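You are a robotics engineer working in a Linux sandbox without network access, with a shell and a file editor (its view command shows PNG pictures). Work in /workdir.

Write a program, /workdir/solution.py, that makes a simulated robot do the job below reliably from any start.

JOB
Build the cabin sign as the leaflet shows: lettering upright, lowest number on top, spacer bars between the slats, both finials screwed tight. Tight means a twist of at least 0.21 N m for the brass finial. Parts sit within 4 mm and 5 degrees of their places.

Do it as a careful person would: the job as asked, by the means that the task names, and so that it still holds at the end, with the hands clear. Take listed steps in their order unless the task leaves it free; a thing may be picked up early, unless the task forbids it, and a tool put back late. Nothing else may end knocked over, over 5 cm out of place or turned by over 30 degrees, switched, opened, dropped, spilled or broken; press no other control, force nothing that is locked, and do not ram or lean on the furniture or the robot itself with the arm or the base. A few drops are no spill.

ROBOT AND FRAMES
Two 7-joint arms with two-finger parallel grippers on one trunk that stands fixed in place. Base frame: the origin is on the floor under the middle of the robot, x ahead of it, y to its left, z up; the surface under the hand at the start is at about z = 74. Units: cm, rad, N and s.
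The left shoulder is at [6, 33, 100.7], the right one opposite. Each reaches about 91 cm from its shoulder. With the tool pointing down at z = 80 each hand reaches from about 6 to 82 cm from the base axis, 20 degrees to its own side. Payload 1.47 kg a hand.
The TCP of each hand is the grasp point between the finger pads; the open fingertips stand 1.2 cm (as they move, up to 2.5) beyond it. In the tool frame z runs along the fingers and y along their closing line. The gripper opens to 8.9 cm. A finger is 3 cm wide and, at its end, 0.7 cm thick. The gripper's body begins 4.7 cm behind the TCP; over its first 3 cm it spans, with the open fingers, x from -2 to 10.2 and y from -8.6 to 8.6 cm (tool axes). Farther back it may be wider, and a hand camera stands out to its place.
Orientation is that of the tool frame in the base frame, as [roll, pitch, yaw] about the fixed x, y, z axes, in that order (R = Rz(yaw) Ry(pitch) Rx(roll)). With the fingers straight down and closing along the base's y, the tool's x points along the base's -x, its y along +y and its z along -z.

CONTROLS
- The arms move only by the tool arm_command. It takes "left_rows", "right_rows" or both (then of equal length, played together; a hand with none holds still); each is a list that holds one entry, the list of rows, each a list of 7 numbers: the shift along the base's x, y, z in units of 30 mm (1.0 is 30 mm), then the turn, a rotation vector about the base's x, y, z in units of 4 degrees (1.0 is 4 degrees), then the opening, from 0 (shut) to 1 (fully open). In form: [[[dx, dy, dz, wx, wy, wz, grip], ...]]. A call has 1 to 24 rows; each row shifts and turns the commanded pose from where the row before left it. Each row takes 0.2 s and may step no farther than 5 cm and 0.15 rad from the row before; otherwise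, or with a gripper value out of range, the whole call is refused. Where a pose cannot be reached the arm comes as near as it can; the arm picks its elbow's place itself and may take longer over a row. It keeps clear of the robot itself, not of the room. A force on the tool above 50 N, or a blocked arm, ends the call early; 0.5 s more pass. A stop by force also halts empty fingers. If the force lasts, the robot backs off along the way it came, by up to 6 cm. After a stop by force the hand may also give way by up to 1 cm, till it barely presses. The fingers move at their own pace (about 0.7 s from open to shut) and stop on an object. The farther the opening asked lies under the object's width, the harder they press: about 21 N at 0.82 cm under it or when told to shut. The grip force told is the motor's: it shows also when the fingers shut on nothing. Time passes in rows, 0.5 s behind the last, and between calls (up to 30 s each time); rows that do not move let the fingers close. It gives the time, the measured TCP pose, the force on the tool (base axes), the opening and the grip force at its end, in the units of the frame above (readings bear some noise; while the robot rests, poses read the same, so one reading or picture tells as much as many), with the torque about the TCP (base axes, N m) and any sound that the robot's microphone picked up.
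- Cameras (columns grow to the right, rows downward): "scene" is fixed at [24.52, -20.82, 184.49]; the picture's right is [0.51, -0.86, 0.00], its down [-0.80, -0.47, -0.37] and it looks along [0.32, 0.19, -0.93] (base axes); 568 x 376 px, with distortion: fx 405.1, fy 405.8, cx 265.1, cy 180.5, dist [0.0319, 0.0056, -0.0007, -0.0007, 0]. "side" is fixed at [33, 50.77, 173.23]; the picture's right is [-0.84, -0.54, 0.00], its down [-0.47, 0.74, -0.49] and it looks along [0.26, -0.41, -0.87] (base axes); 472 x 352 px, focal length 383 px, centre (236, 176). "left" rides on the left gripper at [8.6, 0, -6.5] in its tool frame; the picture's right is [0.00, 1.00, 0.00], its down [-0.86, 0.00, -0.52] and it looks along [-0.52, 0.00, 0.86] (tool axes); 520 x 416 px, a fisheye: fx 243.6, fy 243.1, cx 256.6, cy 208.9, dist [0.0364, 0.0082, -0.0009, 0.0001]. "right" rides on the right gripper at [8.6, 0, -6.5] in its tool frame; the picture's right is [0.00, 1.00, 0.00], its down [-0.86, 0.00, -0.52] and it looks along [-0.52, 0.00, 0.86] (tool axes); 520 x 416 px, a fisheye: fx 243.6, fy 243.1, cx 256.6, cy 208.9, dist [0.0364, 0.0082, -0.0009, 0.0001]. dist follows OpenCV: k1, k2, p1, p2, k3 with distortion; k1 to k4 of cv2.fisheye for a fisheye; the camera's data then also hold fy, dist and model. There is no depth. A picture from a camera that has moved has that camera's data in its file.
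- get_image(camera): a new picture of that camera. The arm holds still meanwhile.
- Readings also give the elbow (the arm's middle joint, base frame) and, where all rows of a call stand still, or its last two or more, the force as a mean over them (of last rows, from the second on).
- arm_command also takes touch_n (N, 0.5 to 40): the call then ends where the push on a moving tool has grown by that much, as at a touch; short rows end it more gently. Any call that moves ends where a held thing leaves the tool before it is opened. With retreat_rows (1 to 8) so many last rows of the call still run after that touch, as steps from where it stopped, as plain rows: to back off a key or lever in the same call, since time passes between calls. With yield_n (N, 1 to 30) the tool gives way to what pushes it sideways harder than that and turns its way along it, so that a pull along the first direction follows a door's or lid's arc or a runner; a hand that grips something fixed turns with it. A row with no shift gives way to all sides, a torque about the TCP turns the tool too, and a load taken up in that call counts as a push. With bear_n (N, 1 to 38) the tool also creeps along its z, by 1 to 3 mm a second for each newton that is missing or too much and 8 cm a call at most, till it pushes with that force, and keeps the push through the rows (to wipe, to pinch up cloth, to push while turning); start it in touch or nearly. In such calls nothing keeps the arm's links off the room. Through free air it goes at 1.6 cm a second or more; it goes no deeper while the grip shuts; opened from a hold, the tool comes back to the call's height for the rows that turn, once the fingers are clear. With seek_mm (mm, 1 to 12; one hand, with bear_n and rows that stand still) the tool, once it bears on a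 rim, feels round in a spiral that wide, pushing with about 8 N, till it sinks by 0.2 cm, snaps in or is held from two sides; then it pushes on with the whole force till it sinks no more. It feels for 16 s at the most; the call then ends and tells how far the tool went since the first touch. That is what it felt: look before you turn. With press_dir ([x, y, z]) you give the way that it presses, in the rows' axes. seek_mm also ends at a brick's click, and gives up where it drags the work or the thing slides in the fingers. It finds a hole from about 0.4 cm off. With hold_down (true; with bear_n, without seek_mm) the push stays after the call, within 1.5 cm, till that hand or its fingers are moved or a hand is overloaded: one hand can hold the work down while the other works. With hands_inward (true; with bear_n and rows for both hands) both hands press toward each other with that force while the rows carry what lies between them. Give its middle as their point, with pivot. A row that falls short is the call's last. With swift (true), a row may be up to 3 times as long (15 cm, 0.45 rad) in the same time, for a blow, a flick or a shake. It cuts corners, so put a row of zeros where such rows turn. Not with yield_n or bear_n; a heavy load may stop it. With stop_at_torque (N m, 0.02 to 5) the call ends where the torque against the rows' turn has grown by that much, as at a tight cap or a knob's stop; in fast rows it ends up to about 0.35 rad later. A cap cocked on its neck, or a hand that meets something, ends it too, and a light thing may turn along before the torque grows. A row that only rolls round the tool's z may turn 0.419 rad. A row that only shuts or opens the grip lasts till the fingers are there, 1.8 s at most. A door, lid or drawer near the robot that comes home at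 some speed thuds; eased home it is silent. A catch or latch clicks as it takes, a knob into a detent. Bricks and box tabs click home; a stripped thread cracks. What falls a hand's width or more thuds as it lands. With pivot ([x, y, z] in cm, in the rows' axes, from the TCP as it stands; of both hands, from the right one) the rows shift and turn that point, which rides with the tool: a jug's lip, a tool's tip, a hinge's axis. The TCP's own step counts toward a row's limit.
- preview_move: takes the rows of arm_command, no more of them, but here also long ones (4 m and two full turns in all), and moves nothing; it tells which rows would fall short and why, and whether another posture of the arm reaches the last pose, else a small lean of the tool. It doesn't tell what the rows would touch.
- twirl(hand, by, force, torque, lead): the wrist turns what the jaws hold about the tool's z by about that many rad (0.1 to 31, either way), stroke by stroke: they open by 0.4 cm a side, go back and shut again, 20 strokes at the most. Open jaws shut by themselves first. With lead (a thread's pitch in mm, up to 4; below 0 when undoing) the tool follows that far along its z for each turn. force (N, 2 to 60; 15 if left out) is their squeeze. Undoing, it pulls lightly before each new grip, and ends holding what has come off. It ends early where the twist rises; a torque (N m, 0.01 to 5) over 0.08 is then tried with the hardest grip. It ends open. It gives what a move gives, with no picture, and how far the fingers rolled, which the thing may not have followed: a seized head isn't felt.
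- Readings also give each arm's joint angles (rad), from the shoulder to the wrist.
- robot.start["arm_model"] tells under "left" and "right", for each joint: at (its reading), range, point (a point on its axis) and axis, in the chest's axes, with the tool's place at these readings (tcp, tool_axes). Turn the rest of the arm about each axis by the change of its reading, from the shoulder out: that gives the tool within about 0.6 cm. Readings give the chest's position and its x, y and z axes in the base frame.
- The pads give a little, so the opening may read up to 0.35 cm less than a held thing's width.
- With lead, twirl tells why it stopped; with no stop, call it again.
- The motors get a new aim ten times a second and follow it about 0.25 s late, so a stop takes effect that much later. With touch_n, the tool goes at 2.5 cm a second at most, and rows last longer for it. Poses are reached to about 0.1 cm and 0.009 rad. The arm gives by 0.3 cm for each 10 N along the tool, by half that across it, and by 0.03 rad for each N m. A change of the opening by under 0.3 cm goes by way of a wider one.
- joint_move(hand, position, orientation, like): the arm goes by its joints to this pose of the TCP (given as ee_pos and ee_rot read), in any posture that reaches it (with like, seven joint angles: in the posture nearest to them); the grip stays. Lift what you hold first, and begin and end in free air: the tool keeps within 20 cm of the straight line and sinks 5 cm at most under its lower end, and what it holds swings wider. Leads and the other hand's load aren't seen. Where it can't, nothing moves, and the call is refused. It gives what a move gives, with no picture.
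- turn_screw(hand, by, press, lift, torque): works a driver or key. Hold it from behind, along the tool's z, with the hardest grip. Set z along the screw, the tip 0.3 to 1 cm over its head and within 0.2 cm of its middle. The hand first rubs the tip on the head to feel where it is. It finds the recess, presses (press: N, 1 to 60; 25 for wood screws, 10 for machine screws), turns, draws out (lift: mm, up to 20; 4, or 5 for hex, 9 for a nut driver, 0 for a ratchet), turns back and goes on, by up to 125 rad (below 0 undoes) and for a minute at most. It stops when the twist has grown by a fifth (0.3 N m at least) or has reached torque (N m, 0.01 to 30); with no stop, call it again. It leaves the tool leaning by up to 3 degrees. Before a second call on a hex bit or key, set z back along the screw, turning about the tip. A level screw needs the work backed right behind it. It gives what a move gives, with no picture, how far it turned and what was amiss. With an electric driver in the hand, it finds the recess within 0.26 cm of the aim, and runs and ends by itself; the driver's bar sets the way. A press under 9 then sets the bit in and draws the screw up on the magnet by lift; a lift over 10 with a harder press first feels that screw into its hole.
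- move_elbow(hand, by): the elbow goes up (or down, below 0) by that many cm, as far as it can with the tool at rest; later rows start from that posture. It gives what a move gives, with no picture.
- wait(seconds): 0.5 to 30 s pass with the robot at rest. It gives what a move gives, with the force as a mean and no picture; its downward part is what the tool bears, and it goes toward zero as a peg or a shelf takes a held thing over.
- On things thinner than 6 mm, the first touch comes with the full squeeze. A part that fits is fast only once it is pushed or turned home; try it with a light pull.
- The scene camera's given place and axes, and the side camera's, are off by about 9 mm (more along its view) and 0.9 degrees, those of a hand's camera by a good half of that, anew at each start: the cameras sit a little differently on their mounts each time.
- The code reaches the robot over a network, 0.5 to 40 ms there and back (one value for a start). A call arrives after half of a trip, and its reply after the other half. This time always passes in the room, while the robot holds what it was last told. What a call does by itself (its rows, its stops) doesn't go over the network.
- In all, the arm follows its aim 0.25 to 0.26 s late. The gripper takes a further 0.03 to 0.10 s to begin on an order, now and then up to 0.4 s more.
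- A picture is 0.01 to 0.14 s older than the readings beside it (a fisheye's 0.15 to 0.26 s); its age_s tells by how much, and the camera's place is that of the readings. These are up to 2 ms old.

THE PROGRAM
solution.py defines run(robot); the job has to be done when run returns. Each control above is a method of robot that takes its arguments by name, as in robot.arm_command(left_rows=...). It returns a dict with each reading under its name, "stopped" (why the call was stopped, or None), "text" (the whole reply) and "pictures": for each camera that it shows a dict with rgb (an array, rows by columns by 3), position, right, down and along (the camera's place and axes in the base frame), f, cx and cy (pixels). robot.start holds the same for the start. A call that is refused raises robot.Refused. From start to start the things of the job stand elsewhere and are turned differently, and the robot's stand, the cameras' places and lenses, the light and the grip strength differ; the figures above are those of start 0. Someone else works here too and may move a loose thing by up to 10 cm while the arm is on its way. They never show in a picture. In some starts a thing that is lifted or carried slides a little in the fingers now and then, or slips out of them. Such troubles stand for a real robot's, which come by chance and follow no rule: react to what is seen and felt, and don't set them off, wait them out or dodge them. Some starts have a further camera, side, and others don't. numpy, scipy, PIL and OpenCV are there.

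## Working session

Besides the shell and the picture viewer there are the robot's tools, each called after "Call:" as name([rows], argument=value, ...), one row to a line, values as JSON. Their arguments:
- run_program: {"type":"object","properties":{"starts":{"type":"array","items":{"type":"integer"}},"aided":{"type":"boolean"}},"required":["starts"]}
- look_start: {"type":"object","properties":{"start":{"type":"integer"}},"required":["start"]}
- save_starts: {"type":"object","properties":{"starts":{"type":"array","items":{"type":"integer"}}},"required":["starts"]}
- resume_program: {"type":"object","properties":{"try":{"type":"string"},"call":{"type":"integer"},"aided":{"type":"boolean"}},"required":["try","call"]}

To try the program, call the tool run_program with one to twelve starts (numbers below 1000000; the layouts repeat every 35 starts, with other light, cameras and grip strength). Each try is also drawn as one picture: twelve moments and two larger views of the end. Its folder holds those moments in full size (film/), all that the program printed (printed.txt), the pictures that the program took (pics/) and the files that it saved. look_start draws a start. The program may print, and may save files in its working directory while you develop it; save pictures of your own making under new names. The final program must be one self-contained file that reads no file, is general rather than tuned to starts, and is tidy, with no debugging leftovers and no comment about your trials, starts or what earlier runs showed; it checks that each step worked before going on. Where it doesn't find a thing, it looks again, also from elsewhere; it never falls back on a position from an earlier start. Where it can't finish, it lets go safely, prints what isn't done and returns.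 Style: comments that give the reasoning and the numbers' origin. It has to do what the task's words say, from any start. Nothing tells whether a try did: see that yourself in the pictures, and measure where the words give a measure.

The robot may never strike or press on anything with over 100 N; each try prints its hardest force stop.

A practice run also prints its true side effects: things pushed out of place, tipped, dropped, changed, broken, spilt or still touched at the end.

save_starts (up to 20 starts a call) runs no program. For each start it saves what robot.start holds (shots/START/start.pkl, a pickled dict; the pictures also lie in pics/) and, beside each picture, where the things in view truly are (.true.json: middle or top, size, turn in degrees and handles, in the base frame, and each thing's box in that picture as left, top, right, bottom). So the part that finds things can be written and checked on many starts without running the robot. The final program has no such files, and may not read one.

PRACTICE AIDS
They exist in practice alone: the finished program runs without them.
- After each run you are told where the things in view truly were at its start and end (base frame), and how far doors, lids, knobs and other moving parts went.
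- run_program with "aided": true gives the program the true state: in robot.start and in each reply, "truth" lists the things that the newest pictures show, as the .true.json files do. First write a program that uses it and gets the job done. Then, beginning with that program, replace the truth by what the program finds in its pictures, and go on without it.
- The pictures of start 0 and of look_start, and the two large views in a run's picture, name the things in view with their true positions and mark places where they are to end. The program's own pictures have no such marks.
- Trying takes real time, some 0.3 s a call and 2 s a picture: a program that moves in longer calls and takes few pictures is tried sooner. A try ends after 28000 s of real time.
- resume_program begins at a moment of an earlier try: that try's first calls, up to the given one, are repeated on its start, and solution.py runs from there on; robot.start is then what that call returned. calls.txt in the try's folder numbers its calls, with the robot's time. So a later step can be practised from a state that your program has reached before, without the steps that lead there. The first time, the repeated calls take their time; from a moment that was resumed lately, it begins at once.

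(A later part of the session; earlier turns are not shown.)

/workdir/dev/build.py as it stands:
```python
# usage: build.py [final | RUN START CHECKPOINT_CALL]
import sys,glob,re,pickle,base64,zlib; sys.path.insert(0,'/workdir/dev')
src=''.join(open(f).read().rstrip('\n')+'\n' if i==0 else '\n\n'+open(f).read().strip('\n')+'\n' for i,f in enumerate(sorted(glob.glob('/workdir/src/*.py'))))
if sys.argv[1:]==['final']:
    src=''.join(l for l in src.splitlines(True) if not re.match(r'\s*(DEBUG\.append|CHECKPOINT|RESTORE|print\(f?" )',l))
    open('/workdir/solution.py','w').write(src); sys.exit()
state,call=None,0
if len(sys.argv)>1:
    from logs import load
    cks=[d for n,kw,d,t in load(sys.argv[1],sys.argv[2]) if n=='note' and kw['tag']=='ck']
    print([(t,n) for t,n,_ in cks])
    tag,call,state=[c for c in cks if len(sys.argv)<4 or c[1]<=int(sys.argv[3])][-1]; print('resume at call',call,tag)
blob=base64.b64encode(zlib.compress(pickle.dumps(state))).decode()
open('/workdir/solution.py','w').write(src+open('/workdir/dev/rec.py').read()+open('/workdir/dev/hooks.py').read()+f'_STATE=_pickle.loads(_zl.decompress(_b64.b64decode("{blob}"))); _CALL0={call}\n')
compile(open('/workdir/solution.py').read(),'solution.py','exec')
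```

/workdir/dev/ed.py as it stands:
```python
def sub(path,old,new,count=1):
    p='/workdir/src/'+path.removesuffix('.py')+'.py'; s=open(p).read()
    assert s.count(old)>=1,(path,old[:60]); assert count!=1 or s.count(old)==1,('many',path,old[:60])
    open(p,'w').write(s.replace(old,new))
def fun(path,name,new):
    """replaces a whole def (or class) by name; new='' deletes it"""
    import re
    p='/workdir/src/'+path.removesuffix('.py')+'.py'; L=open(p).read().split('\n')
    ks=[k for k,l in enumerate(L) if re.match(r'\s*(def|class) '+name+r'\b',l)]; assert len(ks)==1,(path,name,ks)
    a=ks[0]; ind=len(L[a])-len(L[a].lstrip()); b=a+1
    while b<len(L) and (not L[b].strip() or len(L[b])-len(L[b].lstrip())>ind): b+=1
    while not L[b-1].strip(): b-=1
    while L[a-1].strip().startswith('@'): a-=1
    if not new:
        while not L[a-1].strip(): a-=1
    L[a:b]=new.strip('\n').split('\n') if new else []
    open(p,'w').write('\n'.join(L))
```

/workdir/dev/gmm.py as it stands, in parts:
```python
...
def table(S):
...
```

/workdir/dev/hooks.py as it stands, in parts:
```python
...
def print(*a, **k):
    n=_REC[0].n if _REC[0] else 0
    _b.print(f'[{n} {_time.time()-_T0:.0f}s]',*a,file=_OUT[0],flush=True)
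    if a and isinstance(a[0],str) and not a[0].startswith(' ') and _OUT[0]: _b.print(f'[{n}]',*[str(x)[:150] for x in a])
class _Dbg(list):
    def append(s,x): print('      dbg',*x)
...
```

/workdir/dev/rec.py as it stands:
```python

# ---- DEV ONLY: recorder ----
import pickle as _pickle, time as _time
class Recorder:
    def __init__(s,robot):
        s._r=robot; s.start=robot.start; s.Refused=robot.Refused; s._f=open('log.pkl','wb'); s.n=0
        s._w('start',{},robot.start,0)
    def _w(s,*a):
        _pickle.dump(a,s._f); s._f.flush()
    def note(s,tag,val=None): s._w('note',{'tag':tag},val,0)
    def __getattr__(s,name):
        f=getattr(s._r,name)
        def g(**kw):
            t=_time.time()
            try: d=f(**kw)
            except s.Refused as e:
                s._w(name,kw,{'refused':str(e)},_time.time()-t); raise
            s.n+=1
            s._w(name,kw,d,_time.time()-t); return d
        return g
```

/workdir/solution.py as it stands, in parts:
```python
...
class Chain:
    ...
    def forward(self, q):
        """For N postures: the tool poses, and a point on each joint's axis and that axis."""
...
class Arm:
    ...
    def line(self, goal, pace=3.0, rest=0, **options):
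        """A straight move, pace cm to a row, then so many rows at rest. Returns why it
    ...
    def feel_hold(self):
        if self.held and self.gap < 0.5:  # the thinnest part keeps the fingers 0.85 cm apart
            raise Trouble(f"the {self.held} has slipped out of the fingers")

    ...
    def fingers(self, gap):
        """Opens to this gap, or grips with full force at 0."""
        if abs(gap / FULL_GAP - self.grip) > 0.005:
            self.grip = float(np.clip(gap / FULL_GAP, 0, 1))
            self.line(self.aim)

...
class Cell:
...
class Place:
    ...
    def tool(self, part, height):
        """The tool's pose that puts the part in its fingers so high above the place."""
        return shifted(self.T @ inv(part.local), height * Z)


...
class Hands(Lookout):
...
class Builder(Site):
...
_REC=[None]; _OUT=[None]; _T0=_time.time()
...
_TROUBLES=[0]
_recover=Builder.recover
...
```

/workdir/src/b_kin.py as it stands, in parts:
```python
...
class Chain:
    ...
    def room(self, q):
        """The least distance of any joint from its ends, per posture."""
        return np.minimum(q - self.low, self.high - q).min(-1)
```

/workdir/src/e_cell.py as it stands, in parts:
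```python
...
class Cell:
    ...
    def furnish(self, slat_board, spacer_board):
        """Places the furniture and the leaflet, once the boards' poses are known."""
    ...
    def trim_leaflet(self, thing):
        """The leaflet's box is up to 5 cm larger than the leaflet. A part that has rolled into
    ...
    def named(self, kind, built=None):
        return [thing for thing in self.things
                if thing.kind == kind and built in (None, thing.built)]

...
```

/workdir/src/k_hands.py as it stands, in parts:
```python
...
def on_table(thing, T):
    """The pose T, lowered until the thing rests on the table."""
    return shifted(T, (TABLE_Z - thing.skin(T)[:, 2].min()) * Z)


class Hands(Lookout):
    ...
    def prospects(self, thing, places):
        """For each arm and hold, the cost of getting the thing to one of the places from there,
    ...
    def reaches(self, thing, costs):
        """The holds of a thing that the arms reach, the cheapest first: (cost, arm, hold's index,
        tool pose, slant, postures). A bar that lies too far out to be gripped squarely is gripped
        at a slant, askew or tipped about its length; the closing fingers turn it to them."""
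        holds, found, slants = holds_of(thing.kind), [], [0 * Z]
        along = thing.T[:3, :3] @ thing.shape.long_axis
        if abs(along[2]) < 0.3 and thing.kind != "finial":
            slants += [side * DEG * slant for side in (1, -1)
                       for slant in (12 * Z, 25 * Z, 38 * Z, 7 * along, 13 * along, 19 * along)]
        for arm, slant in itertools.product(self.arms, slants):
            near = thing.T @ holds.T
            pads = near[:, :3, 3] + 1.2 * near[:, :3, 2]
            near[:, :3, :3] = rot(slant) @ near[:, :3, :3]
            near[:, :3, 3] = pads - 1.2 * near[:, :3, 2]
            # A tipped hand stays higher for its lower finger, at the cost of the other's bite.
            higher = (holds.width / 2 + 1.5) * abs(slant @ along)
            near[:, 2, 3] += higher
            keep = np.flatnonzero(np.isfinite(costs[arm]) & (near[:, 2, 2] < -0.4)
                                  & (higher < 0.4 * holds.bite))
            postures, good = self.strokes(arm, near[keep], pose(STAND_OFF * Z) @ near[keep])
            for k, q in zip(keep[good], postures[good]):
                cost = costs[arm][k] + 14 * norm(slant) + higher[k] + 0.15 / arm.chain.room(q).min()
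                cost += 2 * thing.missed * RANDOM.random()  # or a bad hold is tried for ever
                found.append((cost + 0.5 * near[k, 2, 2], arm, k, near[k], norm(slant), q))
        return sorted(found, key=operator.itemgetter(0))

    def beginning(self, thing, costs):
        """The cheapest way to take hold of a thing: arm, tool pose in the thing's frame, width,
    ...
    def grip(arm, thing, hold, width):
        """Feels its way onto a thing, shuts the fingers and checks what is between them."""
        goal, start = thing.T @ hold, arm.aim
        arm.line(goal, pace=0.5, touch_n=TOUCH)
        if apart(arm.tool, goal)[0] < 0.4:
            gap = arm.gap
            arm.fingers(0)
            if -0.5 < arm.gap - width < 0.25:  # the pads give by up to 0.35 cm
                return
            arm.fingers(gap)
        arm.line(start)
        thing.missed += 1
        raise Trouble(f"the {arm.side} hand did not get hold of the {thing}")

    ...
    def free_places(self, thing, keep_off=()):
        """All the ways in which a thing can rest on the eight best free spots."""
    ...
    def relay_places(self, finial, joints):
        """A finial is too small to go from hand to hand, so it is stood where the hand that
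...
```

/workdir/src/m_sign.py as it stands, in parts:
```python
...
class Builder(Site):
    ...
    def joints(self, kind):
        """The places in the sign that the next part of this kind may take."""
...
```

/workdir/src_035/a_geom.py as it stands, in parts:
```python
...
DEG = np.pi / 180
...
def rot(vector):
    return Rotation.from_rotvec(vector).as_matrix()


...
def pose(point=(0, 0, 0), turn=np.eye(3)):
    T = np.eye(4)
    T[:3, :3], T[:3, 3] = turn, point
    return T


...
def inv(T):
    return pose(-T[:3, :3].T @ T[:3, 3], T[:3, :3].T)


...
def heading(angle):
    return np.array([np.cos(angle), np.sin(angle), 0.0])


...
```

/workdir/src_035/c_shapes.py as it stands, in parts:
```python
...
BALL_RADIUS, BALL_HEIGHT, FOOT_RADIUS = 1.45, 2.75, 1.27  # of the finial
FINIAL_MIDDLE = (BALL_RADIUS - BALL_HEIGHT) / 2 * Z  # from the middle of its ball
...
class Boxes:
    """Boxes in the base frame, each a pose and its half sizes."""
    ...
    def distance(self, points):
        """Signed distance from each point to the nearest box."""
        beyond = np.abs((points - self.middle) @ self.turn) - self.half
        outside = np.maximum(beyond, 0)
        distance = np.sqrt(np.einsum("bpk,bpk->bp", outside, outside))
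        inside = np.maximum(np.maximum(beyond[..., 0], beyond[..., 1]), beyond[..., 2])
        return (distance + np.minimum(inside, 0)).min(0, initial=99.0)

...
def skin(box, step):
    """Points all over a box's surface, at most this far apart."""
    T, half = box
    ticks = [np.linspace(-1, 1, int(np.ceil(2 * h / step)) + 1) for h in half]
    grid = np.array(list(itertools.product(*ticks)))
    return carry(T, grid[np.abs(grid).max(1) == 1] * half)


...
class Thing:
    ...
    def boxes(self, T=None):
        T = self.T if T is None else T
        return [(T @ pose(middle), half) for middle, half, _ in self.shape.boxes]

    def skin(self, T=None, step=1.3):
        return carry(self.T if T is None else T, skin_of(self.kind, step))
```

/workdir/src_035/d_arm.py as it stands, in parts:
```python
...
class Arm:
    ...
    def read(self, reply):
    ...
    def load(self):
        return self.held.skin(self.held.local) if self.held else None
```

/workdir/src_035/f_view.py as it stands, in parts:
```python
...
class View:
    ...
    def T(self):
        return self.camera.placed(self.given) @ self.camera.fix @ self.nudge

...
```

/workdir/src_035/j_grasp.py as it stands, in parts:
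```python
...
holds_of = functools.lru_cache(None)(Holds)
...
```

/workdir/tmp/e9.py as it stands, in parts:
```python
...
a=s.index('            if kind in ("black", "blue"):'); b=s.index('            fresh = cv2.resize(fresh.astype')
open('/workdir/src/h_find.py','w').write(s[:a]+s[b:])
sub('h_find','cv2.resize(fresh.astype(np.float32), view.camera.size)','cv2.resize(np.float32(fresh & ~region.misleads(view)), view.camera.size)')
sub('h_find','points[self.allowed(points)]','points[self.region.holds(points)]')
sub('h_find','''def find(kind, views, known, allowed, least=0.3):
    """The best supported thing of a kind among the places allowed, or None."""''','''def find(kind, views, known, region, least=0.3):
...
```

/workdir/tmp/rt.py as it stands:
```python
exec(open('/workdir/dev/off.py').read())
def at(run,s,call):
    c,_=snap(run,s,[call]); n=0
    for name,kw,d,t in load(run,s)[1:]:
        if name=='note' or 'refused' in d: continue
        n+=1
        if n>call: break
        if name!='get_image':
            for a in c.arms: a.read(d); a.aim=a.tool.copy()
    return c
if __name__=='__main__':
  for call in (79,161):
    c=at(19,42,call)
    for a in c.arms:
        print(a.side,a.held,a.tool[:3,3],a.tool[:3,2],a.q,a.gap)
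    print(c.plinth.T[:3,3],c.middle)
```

View /workdir/tmp/a.png

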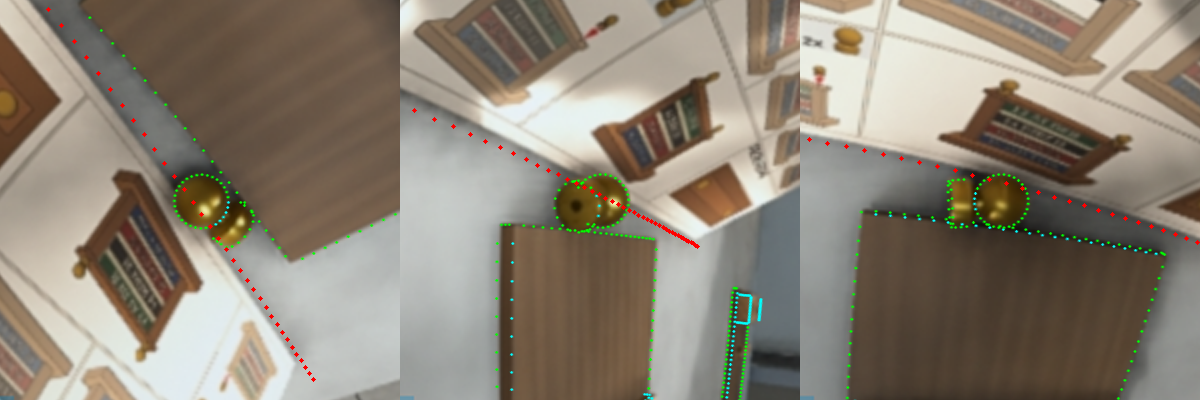

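```bash
cd /workdir && export OMP_NUM_THREADS=1; grep -n -i "finial\|BALL" src/c_shapes.py; python - <<'EOF'
import json,glob,numpy as np
r=set()
for f in glob.glob('/workdir/shots/*/pics/000_*.true.json'):
    j=json.load(open(f)); j=j if isinstance(j,list) else j.get('things',j)
    l=[t for t in j if 'leaflet' in t['name']]; b=[t for t in j if t['name']=='spacer board']
    if l and b:
        L=l[0]; r.add((round(l[0]['centre'][0]-b[0]['centre'][0],1),round(l[0]['centre'][1]-b[0]['centre'][1],1),[v for k,v in l[0].items() if 'turn' in k or 'yaw' in k][0]))
print(sorted(r)); print(L)
EOF
cat > tmp/gapmc.py <<'EOF'
exec(open('/workdir/tmp/rt.py').read().split("if __name")[0])
mode=sys.argv[1]
c=at(38,1079,560); f=c.named('finial',built=False)[0]; b=c.named('spacer board')[0]; sb=c.named('slat board')[0]
c.things=[f,b]
rng=np.random.default_rng(0); H=holds_of('finial'); n=0; res=[]; t0=time.time()
while n<80:
    bx=rng.choice([42,47,52,52,57,62,62]); by=rng.uniform(23,44)
    b.local=pose((bx,by,74.4),rot(rng.uniform(-6,6)*DEG*Z)); c.furnish(pose((bx-1,by-61,74.4)),b.T)
    foot=pose((bx+rng.uniform(19.3,21.5),by,74),rot(rng.uniform(-5,5)*DEG*Z)@rot(29*DEG*Y)); true=(foot@pose((4,0,14)),np.array([4,21.5,16]))
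    yaw=rng.uniform(-np.pi,np.pi); T=on_table(f,pose((bx+rng.uniform(15,22),by+rng.uniform(-12,16),76),rot(yaw*Z)@rot(-88*DEG*Y)))
    P=f.skin(T,0.4); d1,d2=Boxes([true]).distance(P).min(),Boxes(b.boxes()).distance(P).min()
    if min(d1,d2)<0 or min(d1,d2)>0.4: continue
    n+=1; f.local=T; f.level=False; f.missed=0
    if mode=='true': c.room[-1]=(true[0]@pose(-0.2*X),true[1])
    else: c.trim_leaflet(f)
    plan=c.beginning(f,{c.left:H.cost,c.right:H.cost+np.inf})
    res.append(bool(plan))
    if not plan and len(sys.argv)>2: print(bx,round(yaw/DEG),round(d1,1),round(d2,1),end=' | ')
print(mode,len(H.T),np.mean(res),time.time()-t0)
EOF
python tmp/gapmc.py true v > tmp/l.txt & python tmp/gapmc.py trim; wait; cat tmp/l.txt
```

```text
17:BALL_RADIUS, BALL_HEIGHT, FOOT_RADIUS = 1.45, 2.75, 1.27  # of the finial
18:FINIAL_MIDDLE = (BALL_RADIUS - BALL_HEIGHT) / 2 * Z  # from the middle of its ball
33:        self.boxes, self.samples, self.rods, self.balls = [], [], [], []
85:        for middle, radius in self.balls:
126:def finial_shape():
127:    """Origin in the middle of the ball, the threaded foot, 1 cm high, towards -z."""
129:    shape.block((0, 0, 0.5 - BALL_HEIGHT), (1.7, 1.7, 1.0), edges=False)
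130:    shape.balls = [(np.zeros(3), BALL_RADIUS)]
131:    shape.rods = [((z - BALL_HEIGHT) * Z, FOOT_RADIUS) for z in (0.2, 0.5, 0.8)]
132:    shape.ring(-BALL_HEIGHT * Z, FOOT_RADIUS, -Z, hole=False)
158:          "finial": finial_shape(), "stud": stud_shape(),
209:                     + [middle + radius * sphere for middle, radius in shape.balls])
[(28.2, 0.8, -91.0), (29.1, 1.7, -90.0), (29.4, 1.3, -88.0), (29.5, 1.3, -87.0), (29.6, -0.2, -88.0), (29.7, -1.2, -92.0), (29.8, -0.7, -86.0), (29.8, 1.9, -88.0), (29.9, -1.1, -85.0), (30.9, 0.4, -94.0), (31.2, 0.8, -90.0), (31.5, 2.1, -89.0)]
{'name': 'cabin sign leaflet', 'centre': [85.5, 39.3, 87.3], 'size': [42.0, 19.3, 26.5], 'yaw': -86.0, 'tilt': 0, 'foot_top_z': [74.0, 100.5], 'box': [192, 267, 412, 408]}
trim 816 0.5125 44.579288959503174
62 140 0.8 0.1 | 62 61 0.1 0.8 | 47 159 0.1 0.6 | 42 -141 0.2 1.1 | 42 120 0.3 5.1 | 62 -157 0.1 1.5 | 62 32 0.8 0.1 | 52 150 0.7 0.0 | 52 -146 0.5 0.4 | 42 153 0.3 0.5 | 52 -109 0.2 2.5 | 47 -173 0.1 1.1 | 47 -54 0.2 1.0 | 62 163 0.4 0.5 | 62 61 0.1 1.2 | 57 -137 0.7 0.3 | 52 -128 0.1 1.0 | 52 -126 0.2 1.0 | 52 -163 0.2 1.5 | 62 -164 0.2 1.0 | 47 162 0.3 0.1 | 62 -124 0.1 0.5 | 52 148 0.0 0.4 | 47 -129 0.1 0.6 | 57 -136 0.3 1.8 | 57 -112 0.2 2.3 | true 816 0.675 41.05093693733215
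```

```bash
cd /workdir && export OMP_NUM_THREADS=1; cp -r src src_038; python - <<'EOF'
import sys; sys.path.insert(0,'dev')
from ed import *
sub('k_hands','''        if abs(along[2]) < 0.3 and thing.kind != "finial":
''','''        if abs(along[2]) < 0.3:
''')
EOF
python tmp/gapmc.py true v > tmp/l.txt & python tmp/gapmc.py trim v; wait; cat tmp/l.txt
python - <<'EOF'
import sys; sys.path.insert(0,'dev')
from ed import *
fun('j_grasp','finial_holds','''
def finial_holds():
    """By the ball: along the axis, as the thread needs it, or aslant, to fetch it from far
    out or to stand it up. Aslant, the ball is near the fingers' corner, which spares the table.
    One that has rolled against something may only be taken by its two ends, or by the very
    fingertips. Where the ball is in the tool frame is given as (z, x, cost)."""
    corners = [(1.5, 0.6, 0), (1.5, -0.6, 0), (1.9, 0, 3), (1.9, 0.7, 4), (1.9, -0.7, 4)]
    for bearing in np.arange(0, 360, 15) * DEG:
        out, closing = heading(bearing), heading(bearing + np.pi / 2)
        for lean in np.arange(0, 121, 15) * DEG:
            approach = -np.cos(lean) * Z - np.sin(lean) * out
            for deep, aside, cost in corners if lean > 0.6 else [(1.1, 0, 0)]:
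                point = aside * np.cross(closing, approach) - deep * approach
                yield point, approach, closing, 2 * BALL_RADIUS, 1, cost + lean ** 2
        for deep, aside, cost in corners:
            point = FINIAL_MIDDLE + aside * closing + deep * out
            yield point, -out, Z, BALL_HEIGHT + BALL_RADIUS, 1, cost + 4
''')
EOF
python tmp/gapmc.py true v > tmp/l.txt & python tmp/gapmc.py trim v; wait; cat tmp/l.txt
```

```text
62 -164 0.2 1.0 | trim 816 0.9875 209.66553044319153
62 -164 0.2 1.0 | true 816 0.9875 160.3805866241455
trim 1824 1.0 324.1698155403137
true 1824 1.0 231.30896282196045
```

```bash
cd /workdir && export OMP_NUM_THREADS=1; python - <<'EOF'
import sys; sys.path.insert(0,'dev')
from ed import *
sub('k_hands','''            if -0.5 < arm.gap - width < 0.25:  # the pads give by up to 0.35 cm
''','''            # The pads give by up to 0.35 cm. A lying finial may be caught by its diagonal.
            if -0.5 < arm.gap - width < (0.25 if thing.level or thing.kind != "finial" else 1.6):
''')
sub('k_hands','''        tool pose, slant, postures). A bar that lies too far out to be gripped squarely is gripped
        at a slant, askew or tipped about its length; the closing fingers turn it to them."""''','''        tool pose, slant, postures). What lies too far out or too close to something to be gripped
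        squarely is gripped at a slant, askew or tipped about its length; the closing fingers
        turn it to them."""''')
EOF
cat > tmp/q.py <<'EOF'
exec(open('/workdir/tmp/rt.py').read().split("if __name")[0])
c=at(38,1079,560); f=c.named('finial',built=False)[0]; c.trim_leaflet(f)
t=time.time(); places=c.relay_places(f,c.joints('finial'))+c.free_places(f); print(time.time()-t); costs=c.prospects(f,places); print(time.time()-t)
arm,hold,width,gap,q=c.beginning(f,costs); print(time.time()-t,width,gap); print(f.T@hold); print(inv(hold))
EOF
python tmp/q.py; python dev/build.py 38 1079 538
```

```text
7.419792175292969
60.642249584198
62.41058826446533 4.2 6.0
[[ 0.5   0.3   0.82 78.53]
 [ 0.19 -0.95  0.23 38.18]
 [ 0.85  0.04 -0.53 77.  ]
 [ 0.    0.    0.    1.  ]]
[[ 0.87 -0.5   0.   -0.7 ]
 [-0.   -0.    1.    0.65]
 [-0.5  -0.87  0.    1.9 ]
 [ 0.    0.    0.    1.  ]]
[('post', 52), ('post', 132), ('blue', 184), ('spacer', 220), ('red', 255), ('spacer', 290), ('black', 323), ('spacer', 357), ('green', 391), ('rail', 426), ('finial', 475), ('finial', 496), ('finial', 538), ('finial', 560), ('finial', 617), ('finial', 638), ('finial', 658), ('finial', 711), ('finial', 732), ('finial', 752), ('finial', 805)]
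resume at call 538 finial
```

Call:
resume_program(try="038_start1079", call=538)

```text
start 1079: the program ran to its end; ended at 1500 s after 148 calls; force stops 0; side effects: none; picture: runs/039_start1079/film.png
truly, at the start (base frame, cm): sign plinth middle [58.7, 0.1, 75.8], turned -48.0 degrees; grooved post middle [65.1, -42.4, 76.1], turned 68.0 degrees; grooved post middle [84.3, -31.7, 75.7], turned -156.0 degrees; blue name slat middle [57.3, -30.0, 76.6], turned -180.0 degrees; spacer bar middle [57.9, 40.8, 76.2], turned -175.0 degrees; red name slat middle [57.3, -20.8, 76.6], turned -180.0 degrees; spacer bar middle [58.3, 37.2, 76.2], turned -175.0 degrees; black name slat middle [57.3, -34.6, 76.6], turned -180.0 degrees; spacer bar middle [58.6, 33.7, 76.2], turned -175.0 degrees; green name slat middle [57.3, -25.4, 76.6], turned -180.0 degrees; top rail middle [62.6, 28.2, 76.2], turned -175.0 degrees; brass finial middle [74.5, 41.4, 76.9], turned 95.0 degrees; brass finial middle [75.0, 35.2, 76.9], turned 95.0 degrees; spacer board middle [62.1, 34.0, 74.8], turned -85.0 degrees; slat board middle [60.8, -27.7, 75.5], turned -90.0 degrees; cabin sign leaflet middle [90.8, 33.8, 87.3], turned -90.0 degrees
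truly, at the end (base frame, cm): sign plinth middle [50.0, 3.0, 75.8], turned -83.0 degrees; grooved post middle [51.6, -9.9, 86.7], turned 95.0 degrees; grooved post middle [48.3, 15.9, 86.7], turned -86.0 degrees; blue name slat middle [50.0, 2.9, 79.4], turned -83.0 degrees; spacer bar middle [50.0, 3.1, 91.4], turned 98.0 degrees; red name slat middle [50.0, 3.0, 84.2], turned -82.0 degrees; spacer bar middle [50.0, 3.1, 86.6], turned 98.0 degrees; black name slat middle [50.0, 2.9, 89.0], turned -82.0 degrees; spacer bar middle [49.9, 3.1, 81.8], turned 98.0 degrees; green name slat middle [50.0, 2.9, 93.8], turned -82.0 degrees; top rail middle [49.9, 3.0, 96.4], turned 98.0 degrees; brass finial middle [51.6, -9.9, 99.1], turned 48.0 degrees; brass finial middle [48.3, 15.9, 99.1], turned 159.0 degrees; green plaque middle [32.1, -70.0, 95.7], turned -180.0 degrees; lacquer spray can middle [-2.0, -67.0, 103.8], turned -180.0 degrees
[568] the finial has been moved to a free spot
[621] the finial has been moved to a free spot
[641] the finial has been moved to a free spot
[679] the finial is tightened to 0.33 N m
[682] the sign is built
[685] end; cpu 264 s, wall 1841 s
```

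```bash
cd /workdir && cat > dev/drops.py <<'EOF'

# ---- DEV ONLY: lets things fall, to practise the recovery ----
_rng = np.random.default_rng(int(_time.time() * 1000) % 100000)
_DROPS = collections.Counter(); _DUE = [None]
_pick0, _follow0 = Hands.pick, Cell.follow
def _drop(arm):
    _DUE[0] = None
    print("   DROP", arm.held, arm.tool[:3, 3])
    arm.fingers(arm.gap + 1.0); arm.fingers(0); arm.feel_hold()
def _pick1(self, thing, arm, *a):
    _pick0(self, thing, arm, *a)
    if thing.kind in _KINDS and _DROPS[thing] < _EACH and sum(_DROPS.values()) < _MOST and _rng.random() < _CHANCE:
        _DROPS[thing] += 1; _DUE[0] = arm
        if _rng.random() < 0.4:
            arm.line(pose(arm.aim[:3, 3], rot(_rng.normal(0, 0.08, 3)) @ arm.aim[:3, :3]))
            _drop(arm)
def _follow1(arm, path, goal):
    if _DUE[0] is arm:
        q = arm.q + _rng.uniform(0.1, 0.9) * (path[0] - arm.q)
        _follow0(arm, [q], arm.chain.forward(q)[0][0])
        _drop(arm)
    _follow0(arm, path, goal)
Hands.pick, Cell.follow = _pick1, staticmethod(_follow1)
def _recover3(c):
    _TROUBLES[0] += 1
    if _TROUBLES[0] > 9 + sum(_DROPS.values()) or _REC[0].n - _CALL0 > 1500: raise RuntimeError('dev cap')
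    return _recover(c)
Builder.recover = _recover3
_print0 = print
def print(*a, **k):
    if a and not str(a[0]).startswith(('the sign', 'giving', 'CRASH')): a = (' ' + str(a[0]), *a[1:])
    _print0(*a, **k)
EOF
python dev/build.py && cat dev/drops.py >> solution.py && echo '_KINDS,_EACH,_MOST,_CHANCE=("finial",),2,3,0.85' >> solution.py
```

```text
(no output)
```

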